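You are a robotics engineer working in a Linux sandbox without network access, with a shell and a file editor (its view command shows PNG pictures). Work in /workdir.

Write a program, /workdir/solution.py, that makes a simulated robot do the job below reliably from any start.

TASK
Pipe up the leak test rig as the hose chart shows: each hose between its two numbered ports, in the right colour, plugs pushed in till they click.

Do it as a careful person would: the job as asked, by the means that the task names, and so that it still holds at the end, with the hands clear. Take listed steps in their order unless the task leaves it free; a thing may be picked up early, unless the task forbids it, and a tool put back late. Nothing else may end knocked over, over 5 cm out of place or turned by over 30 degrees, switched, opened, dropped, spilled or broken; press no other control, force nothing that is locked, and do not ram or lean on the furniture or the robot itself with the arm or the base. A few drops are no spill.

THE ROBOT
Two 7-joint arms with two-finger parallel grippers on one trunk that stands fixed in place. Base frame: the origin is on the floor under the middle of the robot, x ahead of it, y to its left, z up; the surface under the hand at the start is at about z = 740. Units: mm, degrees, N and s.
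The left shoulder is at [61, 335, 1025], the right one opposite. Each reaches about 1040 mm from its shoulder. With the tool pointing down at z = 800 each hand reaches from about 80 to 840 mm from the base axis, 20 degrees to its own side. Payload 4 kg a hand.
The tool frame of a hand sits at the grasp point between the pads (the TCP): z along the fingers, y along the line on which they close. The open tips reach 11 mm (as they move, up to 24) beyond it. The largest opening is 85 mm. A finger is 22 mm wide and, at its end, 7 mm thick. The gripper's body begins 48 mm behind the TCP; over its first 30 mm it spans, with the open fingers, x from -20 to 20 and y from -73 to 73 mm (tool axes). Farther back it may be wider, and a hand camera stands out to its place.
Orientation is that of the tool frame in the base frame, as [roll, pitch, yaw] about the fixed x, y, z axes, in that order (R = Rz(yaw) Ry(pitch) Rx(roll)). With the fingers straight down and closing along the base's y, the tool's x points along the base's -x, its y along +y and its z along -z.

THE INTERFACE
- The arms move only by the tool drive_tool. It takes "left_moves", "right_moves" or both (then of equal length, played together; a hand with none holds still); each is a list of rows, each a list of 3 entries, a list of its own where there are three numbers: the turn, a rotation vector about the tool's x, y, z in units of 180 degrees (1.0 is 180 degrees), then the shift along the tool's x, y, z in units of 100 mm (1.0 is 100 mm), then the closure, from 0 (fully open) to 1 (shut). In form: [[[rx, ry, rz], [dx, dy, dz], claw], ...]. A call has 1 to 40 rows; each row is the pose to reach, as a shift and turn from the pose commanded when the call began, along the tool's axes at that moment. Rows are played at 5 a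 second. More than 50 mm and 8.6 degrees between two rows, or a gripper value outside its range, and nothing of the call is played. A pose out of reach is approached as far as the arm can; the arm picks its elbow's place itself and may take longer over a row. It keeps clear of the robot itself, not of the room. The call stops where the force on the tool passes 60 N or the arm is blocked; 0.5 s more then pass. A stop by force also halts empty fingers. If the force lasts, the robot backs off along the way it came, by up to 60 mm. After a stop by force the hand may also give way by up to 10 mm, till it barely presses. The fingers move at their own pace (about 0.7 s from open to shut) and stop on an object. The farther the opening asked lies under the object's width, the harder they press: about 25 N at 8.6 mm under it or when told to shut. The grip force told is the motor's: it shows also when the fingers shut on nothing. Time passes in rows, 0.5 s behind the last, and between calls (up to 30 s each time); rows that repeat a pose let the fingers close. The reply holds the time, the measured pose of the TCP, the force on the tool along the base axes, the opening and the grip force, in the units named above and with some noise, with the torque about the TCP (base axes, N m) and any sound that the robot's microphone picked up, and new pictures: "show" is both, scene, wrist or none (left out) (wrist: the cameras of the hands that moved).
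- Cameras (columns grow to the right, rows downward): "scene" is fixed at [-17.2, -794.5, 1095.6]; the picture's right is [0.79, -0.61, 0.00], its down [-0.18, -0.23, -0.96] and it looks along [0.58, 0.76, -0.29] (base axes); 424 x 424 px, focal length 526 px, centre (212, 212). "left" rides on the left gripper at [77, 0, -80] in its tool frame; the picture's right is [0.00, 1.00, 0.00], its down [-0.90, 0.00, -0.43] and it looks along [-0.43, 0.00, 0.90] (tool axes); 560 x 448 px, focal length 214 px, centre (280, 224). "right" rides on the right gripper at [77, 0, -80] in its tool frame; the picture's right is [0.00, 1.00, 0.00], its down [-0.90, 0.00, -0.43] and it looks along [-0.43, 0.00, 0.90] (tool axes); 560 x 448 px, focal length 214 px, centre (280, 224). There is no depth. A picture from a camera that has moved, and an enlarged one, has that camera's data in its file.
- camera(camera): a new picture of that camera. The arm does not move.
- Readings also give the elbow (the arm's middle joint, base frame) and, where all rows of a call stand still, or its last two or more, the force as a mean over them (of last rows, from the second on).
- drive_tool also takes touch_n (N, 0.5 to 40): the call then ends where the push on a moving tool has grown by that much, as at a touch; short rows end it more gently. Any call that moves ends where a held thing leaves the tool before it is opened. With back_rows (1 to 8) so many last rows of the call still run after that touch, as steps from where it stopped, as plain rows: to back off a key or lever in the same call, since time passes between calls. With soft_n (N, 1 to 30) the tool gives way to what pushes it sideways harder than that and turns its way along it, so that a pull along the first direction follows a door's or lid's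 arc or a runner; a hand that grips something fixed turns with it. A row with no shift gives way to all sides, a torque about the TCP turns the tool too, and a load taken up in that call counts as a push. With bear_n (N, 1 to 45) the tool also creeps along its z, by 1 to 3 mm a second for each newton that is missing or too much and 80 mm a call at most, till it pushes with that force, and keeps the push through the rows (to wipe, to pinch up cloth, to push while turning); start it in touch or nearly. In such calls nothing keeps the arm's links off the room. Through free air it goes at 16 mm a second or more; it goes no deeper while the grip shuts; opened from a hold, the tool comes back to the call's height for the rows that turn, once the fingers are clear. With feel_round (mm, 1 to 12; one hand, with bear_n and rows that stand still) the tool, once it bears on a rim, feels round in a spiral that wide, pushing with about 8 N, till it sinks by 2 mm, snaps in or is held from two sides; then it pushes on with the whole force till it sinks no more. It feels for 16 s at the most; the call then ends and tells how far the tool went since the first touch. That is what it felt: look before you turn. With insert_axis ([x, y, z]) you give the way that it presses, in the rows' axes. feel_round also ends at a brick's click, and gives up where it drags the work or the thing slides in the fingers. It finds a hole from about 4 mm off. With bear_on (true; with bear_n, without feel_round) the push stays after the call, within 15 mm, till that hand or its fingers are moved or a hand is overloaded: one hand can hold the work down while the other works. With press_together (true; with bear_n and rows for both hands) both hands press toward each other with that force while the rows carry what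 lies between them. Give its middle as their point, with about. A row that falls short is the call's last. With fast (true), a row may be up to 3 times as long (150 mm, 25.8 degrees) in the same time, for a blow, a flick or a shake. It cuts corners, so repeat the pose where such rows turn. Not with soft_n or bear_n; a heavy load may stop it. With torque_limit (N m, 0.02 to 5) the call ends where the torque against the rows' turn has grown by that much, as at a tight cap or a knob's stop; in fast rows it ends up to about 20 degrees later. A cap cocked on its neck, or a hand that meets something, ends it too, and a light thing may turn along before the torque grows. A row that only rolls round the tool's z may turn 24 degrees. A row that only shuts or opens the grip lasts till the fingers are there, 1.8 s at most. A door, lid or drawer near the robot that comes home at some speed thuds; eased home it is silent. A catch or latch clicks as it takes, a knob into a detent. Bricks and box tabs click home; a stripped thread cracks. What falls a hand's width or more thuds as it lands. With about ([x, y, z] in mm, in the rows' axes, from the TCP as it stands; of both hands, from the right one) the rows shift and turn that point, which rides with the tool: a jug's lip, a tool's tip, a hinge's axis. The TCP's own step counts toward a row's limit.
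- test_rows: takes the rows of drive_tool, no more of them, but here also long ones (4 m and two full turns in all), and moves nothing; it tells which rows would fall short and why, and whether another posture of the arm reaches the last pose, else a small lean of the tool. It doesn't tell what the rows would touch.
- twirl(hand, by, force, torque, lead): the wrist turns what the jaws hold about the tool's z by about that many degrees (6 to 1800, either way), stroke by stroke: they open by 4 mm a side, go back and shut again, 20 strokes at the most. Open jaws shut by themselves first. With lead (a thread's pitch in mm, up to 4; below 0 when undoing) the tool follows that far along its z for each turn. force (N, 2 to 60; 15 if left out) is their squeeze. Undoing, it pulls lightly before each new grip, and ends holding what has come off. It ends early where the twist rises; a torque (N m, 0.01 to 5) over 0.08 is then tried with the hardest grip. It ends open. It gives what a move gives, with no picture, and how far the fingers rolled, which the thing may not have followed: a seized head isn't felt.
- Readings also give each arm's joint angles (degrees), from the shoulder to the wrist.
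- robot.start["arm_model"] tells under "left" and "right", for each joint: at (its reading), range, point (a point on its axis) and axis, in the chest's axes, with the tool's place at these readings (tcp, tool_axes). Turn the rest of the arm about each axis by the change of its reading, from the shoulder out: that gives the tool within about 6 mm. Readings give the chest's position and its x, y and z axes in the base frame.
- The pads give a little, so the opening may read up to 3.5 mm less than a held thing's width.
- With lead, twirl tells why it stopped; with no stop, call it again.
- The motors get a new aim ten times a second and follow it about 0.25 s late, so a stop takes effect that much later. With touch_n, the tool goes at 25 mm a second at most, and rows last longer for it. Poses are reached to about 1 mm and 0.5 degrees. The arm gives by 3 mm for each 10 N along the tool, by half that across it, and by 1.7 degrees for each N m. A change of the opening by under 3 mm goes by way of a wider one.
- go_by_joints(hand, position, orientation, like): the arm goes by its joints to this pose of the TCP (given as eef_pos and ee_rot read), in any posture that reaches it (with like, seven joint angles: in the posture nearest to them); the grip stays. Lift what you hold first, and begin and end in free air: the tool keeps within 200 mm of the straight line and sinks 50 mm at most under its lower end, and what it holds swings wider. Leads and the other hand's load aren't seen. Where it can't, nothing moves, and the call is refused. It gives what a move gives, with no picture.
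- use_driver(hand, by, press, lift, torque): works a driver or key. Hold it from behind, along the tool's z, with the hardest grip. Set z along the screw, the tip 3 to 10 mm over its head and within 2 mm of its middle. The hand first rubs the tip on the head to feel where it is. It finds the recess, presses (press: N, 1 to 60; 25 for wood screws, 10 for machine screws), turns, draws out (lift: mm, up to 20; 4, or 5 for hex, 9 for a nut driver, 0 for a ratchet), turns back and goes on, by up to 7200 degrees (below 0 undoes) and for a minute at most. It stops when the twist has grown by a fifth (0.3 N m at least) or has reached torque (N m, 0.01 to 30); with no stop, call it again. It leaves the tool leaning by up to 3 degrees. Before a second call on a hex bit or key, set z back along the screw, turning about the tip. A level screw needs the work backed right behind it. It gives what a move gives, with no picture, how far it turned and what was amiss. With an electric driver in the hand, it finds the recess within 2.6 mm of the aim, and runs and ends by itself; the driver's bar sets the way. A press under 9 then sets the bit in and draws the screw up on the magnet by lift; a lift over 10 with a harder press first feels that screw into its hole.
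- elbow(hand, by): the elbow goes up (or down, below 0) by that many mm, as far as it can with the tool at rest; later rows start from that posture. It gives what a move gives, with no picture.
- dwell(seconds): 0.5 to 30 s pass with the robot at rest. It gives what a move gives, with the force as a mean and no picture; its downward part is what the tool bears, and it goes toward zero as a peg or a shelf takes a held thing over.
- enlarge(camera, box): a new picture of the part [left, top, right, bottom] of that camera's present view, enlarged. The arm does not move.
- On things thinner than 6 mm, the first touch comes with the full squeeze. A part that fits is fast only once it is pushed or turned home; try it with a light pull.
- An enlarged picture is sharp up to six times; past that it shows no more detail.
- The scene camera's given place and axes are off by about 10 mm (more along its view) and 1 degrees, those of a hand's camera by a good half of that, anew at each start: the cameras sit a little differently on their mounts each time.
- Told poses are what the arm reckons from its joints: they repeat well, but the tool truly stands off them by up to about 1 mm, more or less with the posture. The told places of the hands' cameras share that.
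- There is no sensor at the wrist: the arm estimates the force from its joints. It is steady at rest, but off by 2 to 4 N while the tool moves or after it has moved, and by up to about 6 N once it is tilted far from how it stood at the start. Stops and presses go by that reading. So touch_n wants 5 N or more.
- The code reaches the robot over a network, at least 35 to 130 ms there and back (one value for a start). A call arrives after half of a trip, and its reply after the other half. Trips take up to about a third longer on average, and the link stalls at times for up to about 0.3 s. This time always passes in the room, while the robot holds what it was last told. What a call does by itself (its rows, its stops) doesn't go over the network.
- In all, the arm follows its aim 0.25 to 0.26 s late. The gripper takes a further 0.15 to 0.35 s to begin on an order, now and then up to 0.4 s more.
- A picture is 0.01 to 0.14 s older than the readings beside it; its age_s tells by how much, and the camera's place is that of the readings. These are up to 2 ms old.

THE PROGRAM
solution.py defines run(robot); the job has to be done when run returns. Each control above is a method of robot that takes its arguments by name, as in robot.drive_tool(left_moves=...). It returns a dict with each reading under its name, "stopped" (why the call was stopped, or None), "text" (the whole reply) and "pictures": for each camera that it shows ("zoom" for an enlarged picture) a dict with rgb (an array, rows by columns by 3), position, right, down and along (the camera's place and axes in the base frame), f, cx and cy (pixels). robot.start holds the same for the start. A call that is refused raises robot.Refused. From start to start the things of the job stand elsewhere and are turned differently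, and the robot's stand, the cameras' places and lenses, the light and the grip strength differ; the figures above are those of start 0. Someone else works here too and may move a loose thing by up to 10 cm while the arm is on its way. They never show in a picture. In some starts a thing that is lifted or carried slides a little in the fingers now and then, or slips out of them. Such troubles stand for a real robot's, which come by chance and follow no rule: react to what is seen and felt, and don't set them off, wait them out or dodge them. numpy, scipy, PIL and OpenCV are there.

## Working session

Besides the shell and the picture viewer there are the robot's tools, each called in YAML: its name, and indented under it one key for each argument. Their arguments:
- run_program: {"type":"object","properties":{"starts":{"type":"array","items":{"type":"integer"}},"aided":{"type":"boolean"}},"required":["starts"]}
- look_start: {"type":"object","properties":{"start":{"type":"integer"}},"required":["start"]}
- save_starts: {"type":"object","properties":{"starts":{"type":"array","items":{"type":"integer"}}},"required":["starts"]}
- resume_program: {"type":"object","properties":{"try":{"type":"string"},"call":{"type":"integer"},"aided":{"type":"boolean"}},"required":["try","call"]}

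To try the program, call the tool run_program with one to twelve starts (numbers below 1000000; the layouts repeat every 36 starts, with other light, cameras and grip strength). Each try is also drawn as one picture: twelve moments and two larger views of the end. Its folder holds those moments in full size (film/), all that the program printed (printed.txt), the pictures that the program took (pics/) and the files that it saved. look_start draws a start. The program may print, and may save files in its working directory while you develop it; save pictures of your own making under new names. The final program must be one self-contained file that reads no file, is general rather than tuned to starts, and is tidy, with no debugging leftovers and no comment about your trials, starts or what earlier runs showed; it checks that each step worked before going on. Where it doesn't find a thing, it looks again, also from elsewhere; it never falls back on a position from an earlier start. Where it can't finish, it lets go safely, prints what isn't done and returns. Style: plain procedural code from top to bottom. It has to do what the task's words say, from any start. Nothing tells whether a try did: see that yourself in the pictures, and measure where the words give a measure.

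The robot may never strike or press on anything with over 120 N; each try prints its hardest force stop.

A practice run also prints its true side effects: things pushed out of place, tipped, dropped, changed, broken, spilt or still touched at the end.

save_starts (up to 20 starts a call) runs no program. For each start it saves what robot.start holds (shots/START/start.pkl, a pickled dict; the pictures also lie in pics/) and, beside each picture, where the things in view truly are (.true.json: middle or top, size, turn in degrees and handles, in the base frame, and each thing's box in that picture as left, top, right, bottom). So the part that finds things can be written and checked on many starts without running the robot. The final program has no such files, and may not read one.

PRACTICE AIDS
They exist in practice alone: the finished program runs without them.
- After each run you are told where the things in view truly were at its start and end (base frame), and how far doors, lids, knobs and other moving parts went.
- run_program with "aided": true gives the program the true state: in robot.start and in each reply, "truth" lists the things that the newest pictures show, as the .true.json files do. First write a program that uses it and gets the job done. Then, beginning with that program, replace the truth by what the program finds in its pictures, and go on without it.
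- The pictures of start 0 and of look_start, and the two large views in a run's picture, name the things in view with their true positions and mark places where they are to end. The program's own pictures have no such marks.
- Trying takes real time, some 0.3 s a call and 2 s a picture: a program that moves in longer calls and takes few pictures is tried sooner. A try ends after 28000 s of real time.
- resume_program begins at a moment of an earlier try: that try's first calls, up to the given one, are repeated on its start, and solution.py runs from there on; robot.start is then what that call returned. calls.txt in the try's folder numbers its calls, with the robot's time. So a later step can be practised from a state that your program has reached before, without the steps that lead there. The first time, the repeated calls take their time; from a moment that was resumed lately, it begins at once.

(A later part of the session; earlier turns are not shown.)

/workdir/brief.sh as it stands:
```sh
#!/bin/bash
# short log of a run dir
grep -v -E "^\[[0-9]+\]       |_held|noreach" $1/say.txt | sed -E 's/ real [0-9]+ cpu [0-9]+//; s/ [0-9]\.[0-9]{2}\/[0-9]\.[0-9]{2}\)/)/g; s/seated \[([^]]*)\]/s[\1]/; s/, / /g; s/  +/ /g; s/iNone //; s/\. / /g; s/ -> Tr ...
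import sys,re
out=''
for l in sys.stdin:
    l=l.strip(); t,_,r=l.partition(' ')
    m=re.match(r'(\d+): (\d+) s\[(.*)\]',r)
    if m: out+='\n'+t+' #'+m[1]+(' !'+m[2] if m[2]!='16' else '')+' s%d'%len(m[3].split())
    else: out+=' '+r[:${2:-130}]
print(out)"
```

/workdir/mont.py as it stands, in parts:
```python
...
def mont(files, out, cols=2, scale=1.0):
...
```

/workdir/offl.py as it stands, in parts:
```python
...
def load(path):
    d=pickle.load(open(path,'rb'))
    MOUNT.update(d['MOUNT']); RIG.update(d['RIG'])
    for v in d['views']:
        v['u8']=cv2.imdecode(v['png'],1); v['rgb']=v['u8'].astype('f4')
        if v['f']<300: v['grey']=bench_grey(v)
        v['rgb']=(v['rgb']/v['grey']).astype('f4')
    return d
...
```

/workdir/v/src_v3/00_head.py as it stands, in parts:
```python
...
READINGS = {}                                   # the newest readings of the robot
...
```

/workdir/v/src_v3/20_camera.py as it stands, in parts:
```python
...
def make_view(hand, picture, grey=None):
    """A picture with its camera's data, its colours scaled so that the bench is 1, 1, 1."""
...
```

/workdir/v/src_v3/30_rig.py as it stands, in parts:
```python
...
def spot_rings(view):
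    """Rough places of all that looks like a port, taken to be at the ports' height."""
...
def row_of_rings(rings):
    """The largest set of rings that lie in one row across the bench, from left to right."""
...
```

View /workdir/v/m.png

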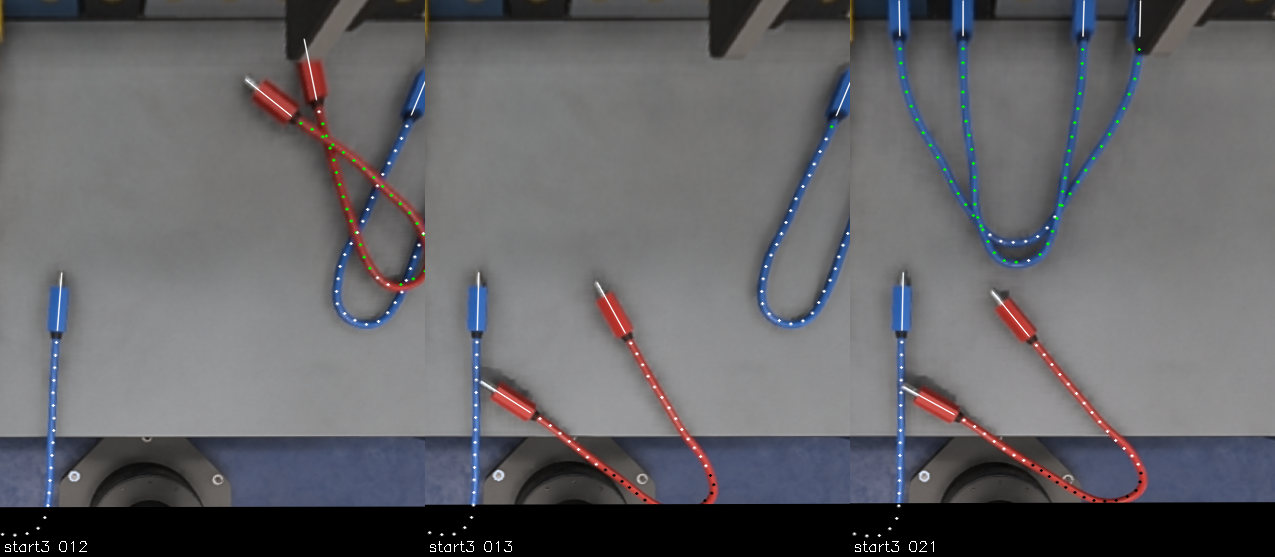

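```bash
cd /workdir; for s in 1 5 6 7 10; do echo; echo "== $s"; ./brief.sh runs/021_start$s 90 | sed -E 's/ p-?[0-9]+\)/)/g; s/ t1[3-8] o26//; s/ p0\.0//; s/PLUG_IN/IN/; s/ push//'; done
```

```text
== 1

[35] #001 !15 s0
[52] #002 !15 s0
[68] #003 !15 s0 LAY_OUT y(146,308,9 y15) -> lay_out False PARK b(73,298,9 y-22) b(89,255,9 y-21) l [241 347 23.] i34 y67 t30 o20 r3.9 p0.2 w5.1 to [415 369 34.]
[112] #004 s0 PARK b(240,412,9 y8) b(241,318,12 y-10) l [413 371 6.] i34 y90 t30 o20 r5.0 p1.0 w2.9 to [409 399 33.]
[157] #005 s0 IN y(160,355,8 y15) -> 1 l [163 354 8.] y15 r13.3 w14.1 S -0.5 F-2
[202] #007 s1 IN y(92,203,9 y-49) -> 3 l [ 94 205 9.] y-49 r16.6 w14.1 S 0.4 F-4
[243] #009 s2 IN y(118,161,9 y-34) -> 2 l [121 163 9.] y-34 r10.5 w14.1 S 1.3 F-4
[290] #011 s3 IN y(94,163,9 y-45) -> 4 l [ 96 165 9.] y-45 r20.0 w14.4 S 1.5 F-1
[331] #013 s4 PARK r(101,-52,9 y-4) r(97,-6,9 y-4) r [280 -17 6.] i34 y86 t30 o20 r4.7 p0.7 w5.1 short {'right': ([415.0 -16.0 35.0] [29.8 -0.7 29.1] 0.2 [-0.4 0.0 0.3])} ["right hand out CARRY FAILED 4.8 ["right hand out of reach approached as far as the arm can: row 21 (row 2
[372] #014 s4 IN b(62,108,9 y-2) -> 5 l [ 65 108 9.] y-2 r10.1 w14.1 S 0.9 F-2
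[415] #016 s5 IN b(117,-8,10 y-69) -> 9 r [118 -5 10.] y-69 r20.0 w14.4 S 1.7 F-2
[452] #018 s6 IN b(239,423,10 y3) -> 6 l [238 423 10.] y27 t22 o30 r8.2 p4.8 w15.7 S 1.8 F-2
[501] #021 s7 IN b(156,-38,10 y-73) -> 8 r [157 -35 10.] y-73 r7.1 w14.4 S 1.7 F-4
[541] #023 s8 IN b(61,-140,8 y22) -> 7 r [ 64 -141 8.] y22 r9.3 w14.1 S 0.7 F-2
[587] #025 s9 IN b(112,-78,9 y-58) -> 10 r [114 -75 9.] y-58 r19.8 w14.7 S 1.3 F-1
[627] #027 s10 IN r(141,-233,8 y14) -> 11 r [ 144 -234 8.] y14 t15 o20 r3.3 p1.5 w14.1 S 0.7 F-1
[672] #029 s11 IN r(115,-253,9 y-60) -> 14 r [ 117 -251 9.] y-60 r19.9 w14.1 S 1.4 F-4
[712] #031 s12 IN r(90,-325,8 y24) -> 12 r [ 92 -326 8.] y24 r11.7 w14.1 S 0.8 F-3
[759] #033 s13 IN r(111,-302,8 y-54) -> 15 r [ 113 -299 8.] y-54 r19.8 w14.1 S 1.6 F-1
[798] #035 s14 IN r(209,-48,9 y-15) -> 13 r [212 -47 9.] y-15 r11.7 w14.1 S 1.1 F-4
[844] #037 s15 IN r(114,-343,7 y-59) -> 16 r [ 116 -340 7.] y-59 r19.8 w14.4 S 1.1 F-3
[886] #039 s16

== 5

[35] #001 s0 PARK b(145,260,9 y-29) b(167,219,8 y-29) l [316 326 6.] i34 y60 t30 o20 r5.7 p0.7 w5.2 to [415 293 35.]
[80] #002 s0 PARK y(78,116,8 y-22) y(61,159,8 y-21) l [238 207 2.] i34 y68 t30 o20 r7.7 p0.7 w5.2 to [415 183 40.]
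[123] #003 s0 IN y(33,394,9 y-28) -> 1 l [ 35 396 9.] y-8 t20 o30 r6.4 p1.8 w14.1 S 1.2 F-1
[173] #005 s1 IN y(87,207,9 y-49) -> 3 l [ 89 209 9.] y-49 t19 o26 r19.9 w14.1 short {'left': ([52.0 242.0 50.0] [-41.9 -26.6 -10.0] 48.5 [1.3 -0.5 -0.8])} ['left hand o CARRY FAILED 14.1 ['left hand out of reach approached as far as the arm can: row 4 (row 4:
[206] #006 s1 IN y(85,207,9 y-47) -> 3 l [ 87 209 8.] y-47 r19.9 p5.0 w14.1 S 0.2 F-1
[246] #008 s2 IN y(232,210,8 y2) -> 2 l [235 209 8.] y2 r16.5 w14.1 S -0.9 F0
[293] #010 s3 IN y(89,158,9 y-47) -> 4 l [ 91 160 9.] y-47 r19.8 w14.1 S 0.2 F1
[330] #012 s4 PARK r(53,18,9 y2) r(54,64,8 y1) l [224 14 10.] i32 y109 t30 o20 r4.9 p1.7 w5.2 to [415 153 34.]
[375] #013 s4 IN b(140,55,9 y19) -> 5 l [143 54 9.] y19 r10.6 w14.1 S 0.7 F1
[420] #015 s5 IN b(118,-7,9 y-64) -> 9 l [120 -4 9.] y-64 r19.9 w14.1 S 0.5 F-0
[458] #017 s6 IN b(231,310,10 y-3) -> 6 l [234 310 10.] y-3 r16.4 w14.1 S 0.9 F-0
[504] #019 s7 IN b(120,-50,9 y-61) -> 8 l [121 -47 9.] y-61 r11.0 w14.5 S 0.9 F1
[542] #021 s8 IN b(100,-136,9 y-21) -> 7 l [ 103 -135 9.] y-21 r10.6 w14.1 S 0.3 F1
[589] #023 s9 IN b(108,-78,9 y-57) -> 10 l [110 -76 9.] y-57 r20.0 w14.1 S 0.9 F1
[628] #025 s10 IN r(123,-236,9 y0) -> 11 r [ 126 -236 9.] y0 r6.2 w14.1 S 0.7 F-3
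[670] #027 s11 IN r(121,-257,11 y-63) -> 14 r [ 122 -254 11.] y-63 r14.4 w14.5 S 0.5 F-3
[710] #029 s12 IN r(45,-309,10 y-10) -> 12 r [ 48 -309 10.] y-10 r11.0 w14.1 S 1.5 F-3
[756] #031 s13 IN r(118,-297,10 y-54) -> 15 r [ 119 -294 10.] y-54 r19.8 w14.5 S 0.5 F-2
[796] #033 s14 IN r(234,155,8 y-12) -> 13 l [237 155 8.] y-12 t27 o26 r17.7 p1.8 w14.5 S -0.1 F-2
[844] #035 s15 IN r(195,-150,13 y128) -> 16 r [ 196 -149 12.] y128 t2 o26 r3.1 p2.9 w14.1 S -0.3 F-2
[887] #037 s16

== 6

[39] #001 s0 PARK b(100,253,9 y2) b(96,208,9 y4) l [279 216 2.] i34 y92 t30 o20 r6.1 p0.9 w5.2 to [415 274 40.]
[86] #002 s0 IN y(162,367,8 y-18) -> 1 l [165 367 8.] y-18 r10.6 w14.1 S -5.1 F-21 nostop short {'left': ([26.0 332.0 175.0] [7.2 0.5 1.9] 1.6 [1.6 0.5 0.5])} []
[136] #004 s1 IN y(88,207,9 y-47) -> 3 l [ 90 209 9.] y-47 r19.9 w14.5 S -5.0 F-18 nostop short {'left': ([34.0 243.0 175.0] [7.3 0.7 2.4] 1.8 [2.0 0.0 -0.2])} []
[175] #006 s2 IN y(134,161,9 y3) -> 2 l [137 161 9.] y3 r10.7 w14.1 S -5.4 F-20 nostop short {'left': ([26.0 289.0 175.0] [7.9 1.2 1.7] 1.8 [2.6 0.6 0.7])} []
[224] #008 s3 IN y(80,161,9 y-47) -> 4 l [ 82 163 9.] y-47 r19.5 w14.1 S -4.1 F-20 nostop short {'left': ([33.0 201.0 175.0] [8.1 0.7 2.7] 1.8 [0.9 -0.7 1.1])} []
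[266] #010 s4 PARK r(48,-19,9 y-39) r(77,-55,9 y-39) r [237 0 2.] i36 y74 t30 o20 r3.7 p1.3 w4.4 to [415 -41 39.]
[308] #011 s4 IN b(129,58,9 y-10) -> 5 l [132 59 9.] y-10 r10.4 w14.1 S -3.8 F-22 nostop short {'left': ([30.0 159.0 175.0] [7.8 0.9 1.5] 1.6 [0.8 -0.2 0.8])} []
[353] #013 s5 IN b(121,-2,9 y-63) -> 9 l [122 1 9.] y-63 r20.0 w14.1 S -0.4 F1
[395] #015 s6 IN b(232,293,9 y-1) -> 6 l [235 293 9.] y-1 r16.4 w14.1 S -4.0 F-20 nostop short {'left': ([30.0 111.0 175.0] [8.1 1.3 2.1] 2.0 [1.2 0.4 1.4])} []
[444] #017 s7 IN b(122,-50,9 y-62) -> 8 r [123 -47 9.] y-62 r12.8 w14.1 S -2.2 F2 short {'right': ([34.0 22.0 175.0] [-4.3 -0.6 2.9] 1.1 [0.3 1.7 -0.8])} []
[485] #019 s8 IN b(140,-129,9 y14) -> 7 r [ 143 -129 9.] y14 r10.5 w14.1 S -2.6 F2
[531] #021 s9 IN b(114,-78,9 y-59) -> 10 r [115 -76 9.] y-59 r20.0 w14.1 S -1.3 F1
[572] #023 s10 IN r(136,-235,9 y-2) -> 11 r [ 139 -234 9.] y-2 r10.5 w14.1 S -2.8 F0
[620] #025 s11 IN r(120,-254,9 y-62) -> 14 r [ 121 -252 9.] y-62 r19.9 w14.1 S -3.5 F3
[662] #027 s12 IN r(115,-319,9 y-4) -> 12 r [ 118 -318 9.] y-4 r10.4 w14.1 S -2.6 F3
[710] #029 s13 IN r(117,-295,9 y-54) -> 15 r [ 119 -293 9.] y-54 r19.9 w14.5 S -3.6 F-23 nostop short {'right': ([33.0 -287.0 175.0] [9.6 -1.3 1.1] 1.7 [-0.4 0.6 -2.4])} []
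[752] #031 s14 IN r(227,-22,9 y-29) -> 13 r [230 -21 9.] y-29 r3.8 w14.1 S -0.6 F-0
[802] #033 s15 IN r(63,-340,10 y-59) -> 16 r [ 64 -337 9.] y-59 r10.3 w14.1 S -3.6 F-23 nostop short {'right': ([33.0 -334.0 175.0] [8.2 -0.3 2.2] 1.9 [-1.9 0.4 -2.4])} []
[844] #035 s16

== 7

[40] #001 s0 IN y(163,368,8 y-4) -> 1 l [166 368 8.] y-4 t12 o26 r10.5 w14.1 S -1.5 F1
[88] #004 s1 IN y(82,219,9 y-43) -> 3 l [ 87 224 8.] y-43 r3.3 p1.0 w14.1 S -0.5 F-1
[123] #006 s2 PARK b(80,148,8 y10) b(88,187,8 y8) l [264 161 2.] i34 y101 t30 o20 r5.4 p0.8 w5.2 to [415 358 39.]
[168] #007 s2 IN y(169,137,8 y3) -> 2 l [172 137 8.] y3 r11.0 w14.1 S -0.7 F2
[215] #009 s3 IN y(77,161,9 y-43) -> 4 l [ 79 163 9.] y-43 r19.7 w14.1 S -1.9 F-2
[255] #011 s4 PARK r(66,-87,9 y-3) r(62,-41,8 y-3) r [246 -54 2.] i34 y86 t30 o20 r7.1 p0.7 w5.7 short {'right': ([415.0 -57.0 39.0] [17.1 -0.6 19.6] 0.2 [-0.3 1.0 -0.1])} ["right hand ou CARRY FAILED 5.7 ["right hand out of reach approached as far as the arm can: row 22 (row 2
[300] #012 s4 IN b(79,60,8 y-1) -> 5 r [82 60 8.] y-1 r10.5 w14.1 S -3.3 F2
[347] #014 s5 IN b(124,-3,9 y-66) -> 9 r [125 -1 9.] y-66 r19.8 w14.1 S -2.1 F0
[390] #016 s6 IN b(234,353,9 y-1) -> 6 r [237 353 9.] y-1 t26 o26 r14.5 p1.8 w14.1 S -0.7 F0
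[445] #018 s7 IN b(139,-40,9 y-51) -> 8 r [141 -38 9.] y-51 r16.8 w14.5 S -0.6 F-0
[484] #020 s8 IN b(160,-122,9 y1) -> 7 r [ 163 -122 9.] y1 r10.7 w14.1 S -3.1 F5
[532] #022 s9 IN b(116,-80,8 y-60) -> 10 r [117 -77 8.] y-60 r19.9 w14.1 S -1.3 F1
[571] #024 s10 IN r(162,-230,9 y30) -> 11 r [ 165 -231 9.] y30 r15.9 w14.1 S -2.3 F2
[621] #027 s11 IN r(102,-259,9 y-56) -> 14 r [ 103 -257 9.] y-56 r19.9 w14.5 S -1.1 F-1
[658] #029 s12 IN r(219,-30,8 y1) -> 12 r [222 -30 8.] y1 r16.9 w14.1 S -2.9 F2
[706] #031 s13 IN r(115,-297,8 y-53) -> 15 r [ 117 -295 8.] y-53 r19.8 w14.1 S -0.9 F-3
[746] #033 s14 IN r(205,-343,9 y33) -> 13 r [ 208 -345 9.] y33 r19.9 w14.1 S -1.3 F-1
[792] #035 s15 IN r(117,-350,8 y-63) -> 16 r [ 119 -347 8.] y-63 r19.9 w14.1 S -1.6 F1
[832] #037 s16

== 10

[35] #001 s0
[52] #002 s0
[68] #003 s0 PARK b(102,119,8 y-7) b(95,160,8 y-10) l [278 167 5.] i34 y78 t30 o20 r5.4 p1.1 w5.2 to [415 434 36.]
[111] #004 s0 PARK b(100,215,8 y16) b(103,249,8 y10) l [280 196 3.] i34 y96 t30 o20 r6.4 p0.7 w5.5 to [415 214 38.]
[152] #005 s0
[170] #006 s0 IN y(141,380,8 y10) -> 1 l [144 380 8.] y10 r10.9 w14.0 S 0.1 F-3
[214] #008 s1 IN y(92,205,10 y-50) -> 3 l [ 94 208 10.] y-30 t18 o30 r17.8 p1.8 w14.0 x 16.6 F-2 push x 15.6 F-3 push x 16.7 F-3 push S 2.5 F-1
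[266] #013 s2 IN y(164,115,8 y-1) -> 2 -> plug_in False LAY_OUT y(164,115,8 y-1) y(162,96,8 y10) l [215 115 6.] i5 y-1 t20 o20 r4.2 p1.6 w5.2 to [162 136 36.]
[306] #014 s2 IN y(112,140,8 y6) -> 2 l [115 139 8.] y6 r20.0 w14.0 S -0.5 F-2
[352] #016 s3
[368] #017 s3 IN y(86,167,10 y-42) -> 4 l [ 88 169 10.] y-42 r20.0 w14.5 S 1.9 F-3
[406] #019 s4 PARK r(67,-26,8 y-12) r(77,-71,8 y-12) l [249 -8 3.] i34 y76 t30 o20 r7.6 p0.7 w5.2 to [415 -16 38.]
[451] #020 s4 IN b(233,472,10 y6) -> 5 l [236 471 9.] y6 r19.8 w14.0 S 1.0 F-1
[499] #022 s5 IN b(125,-8,9 y-65) -> 9 l [126 -5 9.] y-65 t25 o26 r18.4 p1.0 w14.0 S -0.1 F-2
[539] #024 s6 IN b(232,239,8 y-0) -> 6 l [235 239 8.] y-0 r14.9 w14.0 S -0.6 F-2
[586] #026 s7 IN b(123,-50,8 y-62) -> 8 l [124 -48 8.] y-62 r13.9 w14.5 S 0.8 F-2
[627] #028 s8 IN b(82,-119,8 y-10) -> 7 l [ 85 -119 8.] y-10 r10.9 w14.0 S -0.2 F-2
[674] #030 s9 IN b(110,-76,8 y-57) -> 10 r [112 -74 8.] y-57 r20.0 w14.5 S 0.6 F-1
[711] #032 s10 IN r(174,-195,8 y2) -> 11 r [ 177 -195 8.] y2 r10.7 w14.0 S -0.3 F-1
[756] #034 s11 IN r(118,-254,9 y-61) -> 14 r [ 119 -251 9.] y-61 r20.0 w14.0 S 0.4 F-1
[796] #036 s12 IN r(186,-295,9 y-11) -> 12 r [ 189 -294 9.] y-11 r11.3 w14.0 S -0.7 F-1
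[840] #038 s13 IN r(120,-300,8 y-58) -> 15 r [ 122 -298 8.] y-58 r19.8 w14.0 S -0.1 F1
[881] #040 s14 IN r(233,14,7 y3) -> 13 r [236 14 8.] y3 r18.5 w14.0 S -0.5 F-2
[928] #042 s15 IN r(116,-343,8 y-60) -> 16 r [ 118 -340 8.] y-60 r19.8 w14.0 S -0.5 F-1
[968] #044 s16
```

```bash
cd /workdir; ls runs/021_start13 | head -20; ls runs/021_start13/pics | head -50; head -30 runs/021_start13/calls.txt | cut -c1-200; cat offl.py mont.py
```

```text
001_scene.pkl
002_scene.pkl
003_scene.pkl
004_scene.pkl
005_scene.pkl
006_scene.pkl
007_scene.pkl
008_scene.pkl
009_scene.pkl
010_scene.pkl
011_scene.pkl
012_scene.pkl
013_scene.pkl
014_scene.pkl
015_scene.pkl
016_scene.pkl
017_scene.pkl
018_scene.pkl
019_scene.pkl
020_scene.pkl
000_left.json
000_left.png
000_right.json
000_right.png
000_scene.json
000_scene.png
002_left.json
002_left.png
003_right.json
003_right.png
005_left.json
005_left.png
007_right.json
007_right.png
009_left.json
009_left.png
010_right.json
010_right.png
012_left.json
012_left.png
013_right.json
013_right.png
016_left.json
016_left.png
017_right.json
017_right.png
019_left.json
019_left.png
020_right.json
020_right.png
022_left.json
022_left.png
023_right.json
023_right.png
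025_left.json
025_left.png
026_right.json
026_right.png
029_left.json
029_left.png
030_zoom.json
030_zoom.png
033_left.json
033_left.png
034_right.json
034_right.png
037_left.json
037_left.png
038_right.json
038_right.png
1 2.4 s drive_tool
2 2.5 s camera
3 2.5 s camera
4 5.0 s drive_tool
5 5.0 s camera
6 5.1 s camera
7 6.8 s drive_tool
8 6.8 s camera
9 6.9 s camera
10 8.3 s drive_tool
11 8.3 s camera
12 8.4 s camera
13 10.6 s drive_tool
14 10.7 s camera
15 10.7 s camera
16 12.3 s drive_tool
17 12.3 s camera
18 12.4 s camera
19 13.7 s drive_tool
20 13.8 s camera
21 13.8 s camera
22 15.4 s drive_tool
23 15.5 s camera
24 15.5 s camera
25 21.0 s drive_tool
26 21.1 s camera
27 21.1 s enlarge
28 23.7 s drive_tool
29 24.7 s drive_tool
30 24.7 s camera
import pickle,glob,time,json,sys,numpy as np
np.set_printoptions(linewidth=200,suppress=True,precision=2)
from mont import mont
for _f in sorted(glob.glob('/workdir/src/*.py')): exec(compile(open(_f).read(),_f,'exec'))
def load(path):
    d=pickle.load(open(path,'rb'))
    MOUNT.update(d['MOUNT']); RIG.update(d['RIG'])
    for v in d['views']:
        v['u8']=cv2.imdecode(v['png'],1); v['rgb']=v['u8'].astype('f4')
        if v['f']<300: v['grey']=bench_grey(v)
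        v['rgb']=(v['rgb']/v['grey']).astype('f4')
    return d
def bgr(v): return v['u8'][...,::-1].copy()
def rot(im): return cv2.rotate(im,cv2.ROTATE_180)
S8=(2,4,8,14,19,21,24,26,29,32)
def crop_fit(v,p,half=30,size=200,up=UP,reach=1.5):
    c=project(v,p['middle']); place,cam=camera_pose(v); sc=v['f']/((p['middle']-place)@cam[:,2]); k=size/(2*half*sc)
    M=np.array([[-k,0,size/2+k*c[0]],[0,-k,size/2+k*c[1]]])
    im=cv2.warpAffine(bgr(v),M,(size,size),flags=cv2.INTER_CUBIC)
    ax=plug_axes(p['nose'],up); pts,_=outline_of(v,p,ax)
    for q in project(v,p['middle']+pts@ax.T): cv2.circle(im,tuple(((M@[*q,1])*16).astype(int)),16,(255,255,255),-1,cv2.LINE_AA,4)
    for q in edge_sightings(v,p,ax,reach)[3]: cv2.circle(im,tuple(((M@[*q,1])*16).astype(int)),16,(0,255,0),-1,cv2.LINE_AA,4)
    return im
def draw_scene(plugs,hoses,V=None,k=1.6):
    W,H=int(1040*k),int(440*k)
    if V is None: im=np.zeros((H,W,3),'u1')
    else: im=cv2.resize(rot((np.stack([V[c][...,:8].max(2) for c in ('blue','yellow','red')],-1)*130).astype('u1')),(W,H))
    c0=grid_corner()
    def px(p): return (int(16*k*(1039-(p[1]-c0[1]))),int(16*k*(439-(p[0]-c0[0]))))
    for h in hoses:
        for a,b in zip(h['points'],h['points'][1:]):
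            col=cv2.applyColorMap(np.uint8([[np.clip((a[2]-740)*4+70,0,255)]]),cv2.COLORMAP_JET)[0,0].tolist()
            cv2.line(im,px(a),px(b),col,1,cv2.LINE_AA,4)
        q=px(h['points'][len(h['points'])//2]); cv2.putText(im,f"{h['margin']:.0f}",(q[0]//16-20,q[1]//16+18),0,0.5,(255,255,255),1)
    for p in plugs:
        ax=plug_axes(p['nose']); pts=p['middle']+np.array([[-16,-7,0],[16,-7,0],[30,0,0],[16,7,0],[-16,7,0]])@ax.T
        cv2.polylines(im,[np.array([px(q) for q in pts])],True,(255,255,255),1,cv2.LINE_AA,4)
    return im
def held_view(f,size=420):
    d=load(f); v=d['views'][0]; place,axes=v['tool']
    out=[]
    p=dict(d['after'],middle=place+axes@d['after']['middle'],nose=axes@d['after']['nose'])
    return d,v,p,crop_fit(v,p,32,size,np.cross(p['nose'],axes[:,1]),0.8)
import sys, cv2, numpy as np
def mont(files, out, cols=2, scale=1.0):
    ims=[cv2.imread(f) if isinstance(f,str) else f for f in files]
    ims=[cv2.resize(i,None,fx=scale,fy=scale,interpolation=cv2.INTER_CUBIC if scale>1 else cv2.INTER_AREA) for i in ims]
    h=max(i.shape[0] for i in ims); w=max(i.shape[1] for i in ims)
    rows=(len(ims)+cols-1)//cols
    M=np.zeros((rows*h,cols*w,3),np.uint8)
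    for k,i in enumerate(ims):
        M[k//cols*h:k//cols*h+i.shape[0],k%cols*w:k%cols*w+i.shape[1]]=i
    cv2.imwrite(out,M)
if __name__=='__main__':
    mont(sys.argv[4:],sys.argv[1],int(sys.argv[2]),float(sys.argv[3]))
```

```bash
cd /workdir; cat > t7.py <<'EOF'
from offl import *
import re
def pic(f,hand):
    j=json.load(open(f[:-4]+'.json'))
    p=dict(j); p['rgb']=cv2.imread(f)[...,::-1]
    return p
def views_of_run(d,n=16):
    fs=[f for f in sorted(glob.glob(d+'/pics/*.png')) if re.search(r'(left|right)\.png',f) and '/000_' not in f][:n]
    out=[]
    for f in fs:
        hand='left' if 'left' in f else 'right'
        READINGS[hand+'_ee_rot']=[0,0,0]; READINGS[hand+'_eef_pos']=[0,0,0]
        out.append(make_view(hand,pic(f,hand)))
    return out
if __name__=='__main__':
    V=views_of_run(sys.argv[1])
    for v in V[:4]:
        r=spot_rings(v); row=row_of_rings(r)
        print(v['hand'],len(r),len(row)); print(row.T.round(0)[:2])
    mont([np.clip(v['rgb']*v['grey'],0,255).astype('u1')[...,::-1][::-1,::-1].copy() for v in V[:2]],'v/m.png',2,1.0)
EOF
cat runs/021_start13/pics/002_left.json; python3 t7.py runs/021_start13; grep -i -E "port|rig" runs/021_start13/pics/000_scene.json | head -3; ls shots | tr '\n' ' '
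```

```text
{"position": [365.8, 159.5, 954.1], "right": [0.0023, 1.0, -0.0013], "down": [0.4487, 0.0002, 0.8937], "along": [0.8937, -0.0026, -0.4487], "f": 214.2, "cx": 280.0, "cy": 224.0, "age_s": 0.036}left 17 16
[[ 683.  683.  683.  683.  683.  682.  685.  685.  685.  683.  683.  685.  687.  687.  687.  687.]
 [ 366.  326.  283.  244.  205.  161.  117.   79.   39.   -4.  -42.  -86. -126. -170. -209. -253.]]
right 14 14
[[ 667.  667.  667.  669.  669.  669.  669.  671.  671.  670.  672.  673.  673.  674.]
 [ 282.  241.  200.  155.  109.   69.   28.  -18.  -59. -104. -144. -190. -231. -277.]]
left 11 11
[[683. 683. 683. 683. 684. 684. 684. 684. 684. 686. 686.]
 [367. 329. 288. 250. 213. 172. 129.  92.  56.  12. -25.]]
right 10 10
[[ 670.  670.  671.  671.  673.  673.  673.  674.  674.  676.]
 [ 105.   64.   24.  -21.  -60. -105. -145. -190. -231. -276.]]
{"position": [381.4, 68.3, 1819.9], "right": [0.3703, -0.9289, 0.0], "down": [-0.9184, -0.3661, -0.1503], "along": [0.1396, 0.0556, -0.9886], "f": 400.2, "cx": 212.0, "cy": 212.0, "age_s": 0.015}
0 1 10 11 12 13 14 15 16 17 18 19 2 20 21 22 23 24 25 26 27 28 29 3 30 31 32 33 34 35 4 5 6 7 8 9 
```

```bash
cd /workdir; for s in 11 12 15 16 17; do echo; echo "== $s"; ./brief.sh runs/021_start$s 90 | sed -E 's/ p-?[0-9]+\)/)/g; s/ t1[3-8] o26//; s/ p0\.0//; s/PLUG_IN/IN/; s/ push//' | grep -v -E "^\[[0-9]+\] #[0-9]+ s[0-9]+ IN [a-z]\([^)]*\) -> [0-9]+ [lr] \[[^]]*\] y-?[0-9]+ r[0-9.]+ w14\.[0-9] S -?[0-9.]+ F-?[0-9]+$"; done
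```

```text
== 11

[35] #001 s0 PARK b(76,294,8 y20) b(61,251,10 y22) l [239 208 3.] i34 y109 t30 o20 r7.3 p0.7 w5.2 to [415 233 39.]
[251] #010 s4 PARK r(127,-69,8 y2) r(128,-23,8 y2) r [309 -50 5.] i34 y92 t30 o20 r7.2 p0.8 w5.2 to [415 -72 36.]
[541] #023 s10 IN r(45,-232,9 y-0) -> 11 r [ 48 -232 8.] y-0 t20 o26 r9.8 w14.0 S -0.1 F0
[673] #029 s13 IN r(118,-300,8 y-55) -> 15 r [ 117 -300 8.] y-55 r20.0 p0.7 w14.4 S -0.3 F1
[761] #033 s15 IN r(119,-342,7 y-61) -> 16 r [ 120 -340 7.] y-61 r19.9 p0.8 w14.8 S 0.1 F1
[800] #035 s16

== 12

[35] #001 s0 PARK b(84,247,9 y5) b(91,226,11 y-28) -> park False LAY_OUT b(84,247,9 y5) b(91,226,11 y-28) l [200 279 11.] i20 y-26 t0 o20 r4.0 p4.0 w4.9 to [239 275 32.]
[77] #002 !15 s0
[92] #003 !15 s0
[109] #004 !15 s0 LAY_OUT y(147,315,10 y113) l [123 251 5.] i9 y110 tnan o20 r4.4 p1.2 w5.2 heard ['heard: thud'] to [184 375 36.]
[154] #005 s0 PARK y(97,278,10 y-12) y(109,394,9 y17) l [281 326 11.] i35 y88 t30 o20 r3.4 p1.7 w4.9 to [409 413 33.]
[196] #006 s0 PARK b(128,298,11 y-20) b(126,325,12 y12) l [305 325 11.] i34 y88 t30 o20 r6.8 p1.6 w4.3 to [409 323 33.]
[406] #015 s4 PARK r(137,-45,9 y-6) r(132,2,9 y-5) r [316 -2 5.] i34 y83 t30 o20 r4.4 p0.8 w5.2 short {'right': ([415.0 -37.0 37.0] [22.9 0.3 22.5] 0.2 [1.8 1.0 1.6])} ["right hand out o CARRY FAILED 5.2 ["right hand out of reach approached as far as the arm can: row 21 (row 2
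[537] #020 s6 IN b(237,314,13 y-14) -> 6 r [247 316 13.] y-11 r0.6 p8.9 -> False 0.0 CARRY FAILED 0.0 []
[572] #021 s6 IN b(235,316,12 y-12) -> 6 -> plug_in False LAY_OUT b(235,316,12 y-12) b(236,338,10 y14) r [344 339 15.] i17 y-12 t20 o20 r4.7 p4.6 w5.2 to [222 -35 35.]
[1059] #042 s16

== 15

[33] #001 s0 PARK b(106,215,9 y29) b(133,261,9 y31) l [277 150 7.] i35 y-71 t30 o20 r4.4 p1.2 w5.1 to [415 413 34.] short {'left': ([300.0 390.0 225.0] [-13.3 5.4 -5.8] 12.0 [0.0 0.9 -0.4]) 'right': ([300.0 short {'left': ([300.0 390.0 225.0] [-10.8 3.5 -5.1] 10.7 [-0.5 -0.1 -0.1])} ['left hand o
[256] #010 s4 PARK b(120,-175,10 y-2) b(120,-149,9 y-8) r [ 295 -172 11.] i30 y-41 t30 o14 r1.3 p7.6 w5.1 to [415 117 34.]
[297] #011 s4 PARK r(133,-63,12 y64) r(153,-57,8 y72) -> park False LAY_OUT r(133,-63,12 y64) r(153,-57,8 y72) r [ 150 -104 24.] i4 y74 t0 o20 r6.6 w5.1 to [159 -75 32.]
[340] #012 s4 IN b(57,45,9 y4) -> 5 l [60 45 9.] y4 t19 o26 r4.3 w14.1 S -0.5 F-1
[422] #016 s6 PARK r(109,-76,9 y-3) r(129,-167,10 y-22) r [294 -82 3.] i34 y85 t30 o20 r7.0 p0.7 w5.1 short {'right': ([415.0 -97.0 39.0] [18.3 -1.8 19.0] 0.3 [0.2 -1.6 -0.2])} ["right hand ou CARRY FAILED 5.1 ["right hand out of reach approached as far as the arm can: row 22 (row 2
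[466] #017 s6 IN b(235,451,8 y3) -> 6 l [238 451 8.] y26 t21 o30 r3.2 p5.4 w14.1 S 0.6 F-1
[677] #027 !15 s11
[692] #028 !15 s11
[709] #029 !15 s11 LAY_OUT r(207,-61,9 y8) r [251 -67 9.] i4 y8 t0 o20 r10.8 w5.1 to [ 159 -145 32.]
[788] #032 !15 s12
[803] #033 s12 PARK r(127,-379,10 y-13) r(116,-335,9 y-14) r [ 298 -315 6.] i34 y73 t30 o20 r6.7 p0.7 w5.1 to [ 415 -333 36.]
[845] #034 !15 s12
[860] #035 !15 s12
[874] #036 !15 s12 LAY_OUT r(111,-151,9 y3) r [ 205 -152 11.] i14 y-5 t0 o20 r4.9 p2.5 w4.8 to [ 209 -275 32.]
[911] #037 s12 IN r(116,-270,10 y4) -> 12 r [ 119 -270 10.] y4 r8.3 w15.2 S 0.5 F-1
[1081] #046 s16

== 16

[36] #001 s0 PARK y(79,333,7 y6) y(78,362,7 y-1) l [261 337 6.] i34 y92 t30 o20 r3.4 p0.4 w4.3 to [415 388 35.]
[82] #002 s0 PARK b(119,214,10 y-26) b(112,230,10 y-41) l [270 315 4.] i34 y63 t30 o20 r3.6 p0.7 w4.3 to [415 268 38.]
[126] #003 s0 IN y(228,418,6 y4) -> 1 l [231 417 6.] y4 t11 o26 r20.0 p0.8 w13.9 S -1.2 F2
[216] #008 s2 IN y(52,157,9 y6) -> 2 l [ 55 157 9.] y6 r10.2 w13.9 S 1.0 F-3
[306] #012 s4 PARK b(176,-142,10 y-4) b(173,-96,10 y-4) r [ 355 -112 6.] i33 y-85 t30 o20 r4.2 p1.6 w4.7 to [ 415 -262 36.]
[348] #013 s4 PARK r(93,-96,10 y5) r(92,-143,10 y3) r [222 -24 3.] i34 y90 t30 o20 r6.0 p0.7 w4.7 to [415 -56 39.]
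[394] #014 s4 IN b(74,73,10 y-4) -> 5 l [77 73 10.] y-4 r10.5 w13.9 x 14.0 F-3 push S 1.9 F-3
[484] #019 s6 IN b(230,298,8 y2) -> 6 l [233 298 8.] y2 r14.3 w13.9 S 0.3 F-4
[529] #021 s7 IN b(126,-51,10 y-63) -> 8 r [127 -49 10.] y-63 r17.2 w13.9 S 1.7 F-2
[570] #023 s8 IN b(229,-245,9 y-4) -> 7 r [ 232 -245 9.] y-4 r11.9 w13.9 S 1.9 F0
[660] #027 s10 IN r(90,-199,10 y-31) -> 11 r [ 92 -198 10.] y-31 r9.9 w13.9 S 1.3 F-1
[796] #033 s13 IN r(141,-247,11 y-42) -> 15 -> plug_in False LAY_OPEN r(141,-247,11 y-42) r [ 153 -197 11.] i7 y-123 t0 o20 r6.3 p0.8 w4.3 to [ 219 -270 32.] heard ['heard: thud']
[834] #034 s13 IN r(153,-219,15 y-21) -> 15 r [ 156 -218 15.] y-21 t9 o26 r4.1 p1.7 w16.4 x 13.6 F-0 push x 13.6 F0 push x 13.9 F-3 push x 13.9 F-2 push x 13.4 F0 push S -0.2 F-2
[898] #042 s14 IN r(63,-369,9 y-1) -> 13 r [ 66 -369 9.] y-1 r10.6 w13.9 S 0.6 F-2
[989] #046 s16

== 17

[34] #001 s0 PARK b(56,295,10 y-1) b(55,249,9 y1) l [237 270 2.] i34 y89 t30 o20 r7.7 p0.7 w5.1 to [415 259 40.]
[250] #010 s4 PARK r(149,-238,9 y0) r(149,-203,9 y-3) -> park False LAY_OUT r(149,-238,9 y0) r(149,-203,9 y-3) r [ 194 -238 8.] i4 y0 tnan o20 r4.1 w5.1 to [159 166 32.]
[294] #011 s4 PARK b(146,-124,10 y89) b(118,-122,15 y99) r [ 104 -294 14.] i38 y50 t30 o20 r4.1 p1.8 w5.1 to [ 415 -196 34.]
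[342] #012 s4 PARK r(111,172,10 y10) r(117,55,16 y-20) l [290 124 2.] i34 y90 t30 o20 r6.5 p0.7 w5.1 to [415 119 39.]
[382] #013 s4 PARK r(49,-149,9 y1) r(49,-104,8 y0) r [207 -55 2.] i34 y86 t30 o20 r7.4 p0.7 w5.1 short {'right': ([415.0 -86.0 39.0] [17.6 -0.9 19.7] 0.2 [-1.9 -0.9 2.9])} ["right hand ou CARRY FAILED 5.1 ["right hand out of reach approached as far as the arm can: row 22 (row 2
[500] #018 s6 IN b(231,285,8 y0) -> 6 r [234 285 8.] y0 t25 o26 r17.9 p1.8 w14.0 S 0.0 F-1
[587] #022 s8 IN b(227,-250,9 y-20) -> 7 r [ 237 -246 8.] y-20 r3.8 p3.0 w14.9 short {'right': ([52.0 64.0 56.0] [-0.1 0.7 0.1] 0.3 [1.8 1.5 0.2])} ['stopped in row 3 (r
[632] #024 s8 IN b(46,34,8 y-15) -> 7 -> plug_in False LAY_OUT b(46,34,8 y-15) b(110,-62,8 y-47) r [141 -29 6.] i4 y-47 t0 o20 r9.4 w5.1 to [159 -44 34.]
[672] #025 s8 IN b(113,-44,9 y3) -> 7 r [116 -44 9.] y3 t19 o26 r14.7 w14.0 S 0.7 F-1
[716] #027 s9 IN b(103,-82,9 y-56) -> 10 r [105 -80 9.] y-56 r19.4 w15.1 S -0.5 F-0
[843] #033 s12 IN r(73,-328,7 y-24) -> 12 r [ 76 -326 7.] y-24 r11.2 p0.8 w14.0 S 0.2 F-1
[971] #039 s15 IN r(129,-309,9 y-43) -> 16 r [ 131 -307 9.] y-43 t12 o26 r5.0 w14.0 S 0.4 F-0
[1009] #041 s16
```

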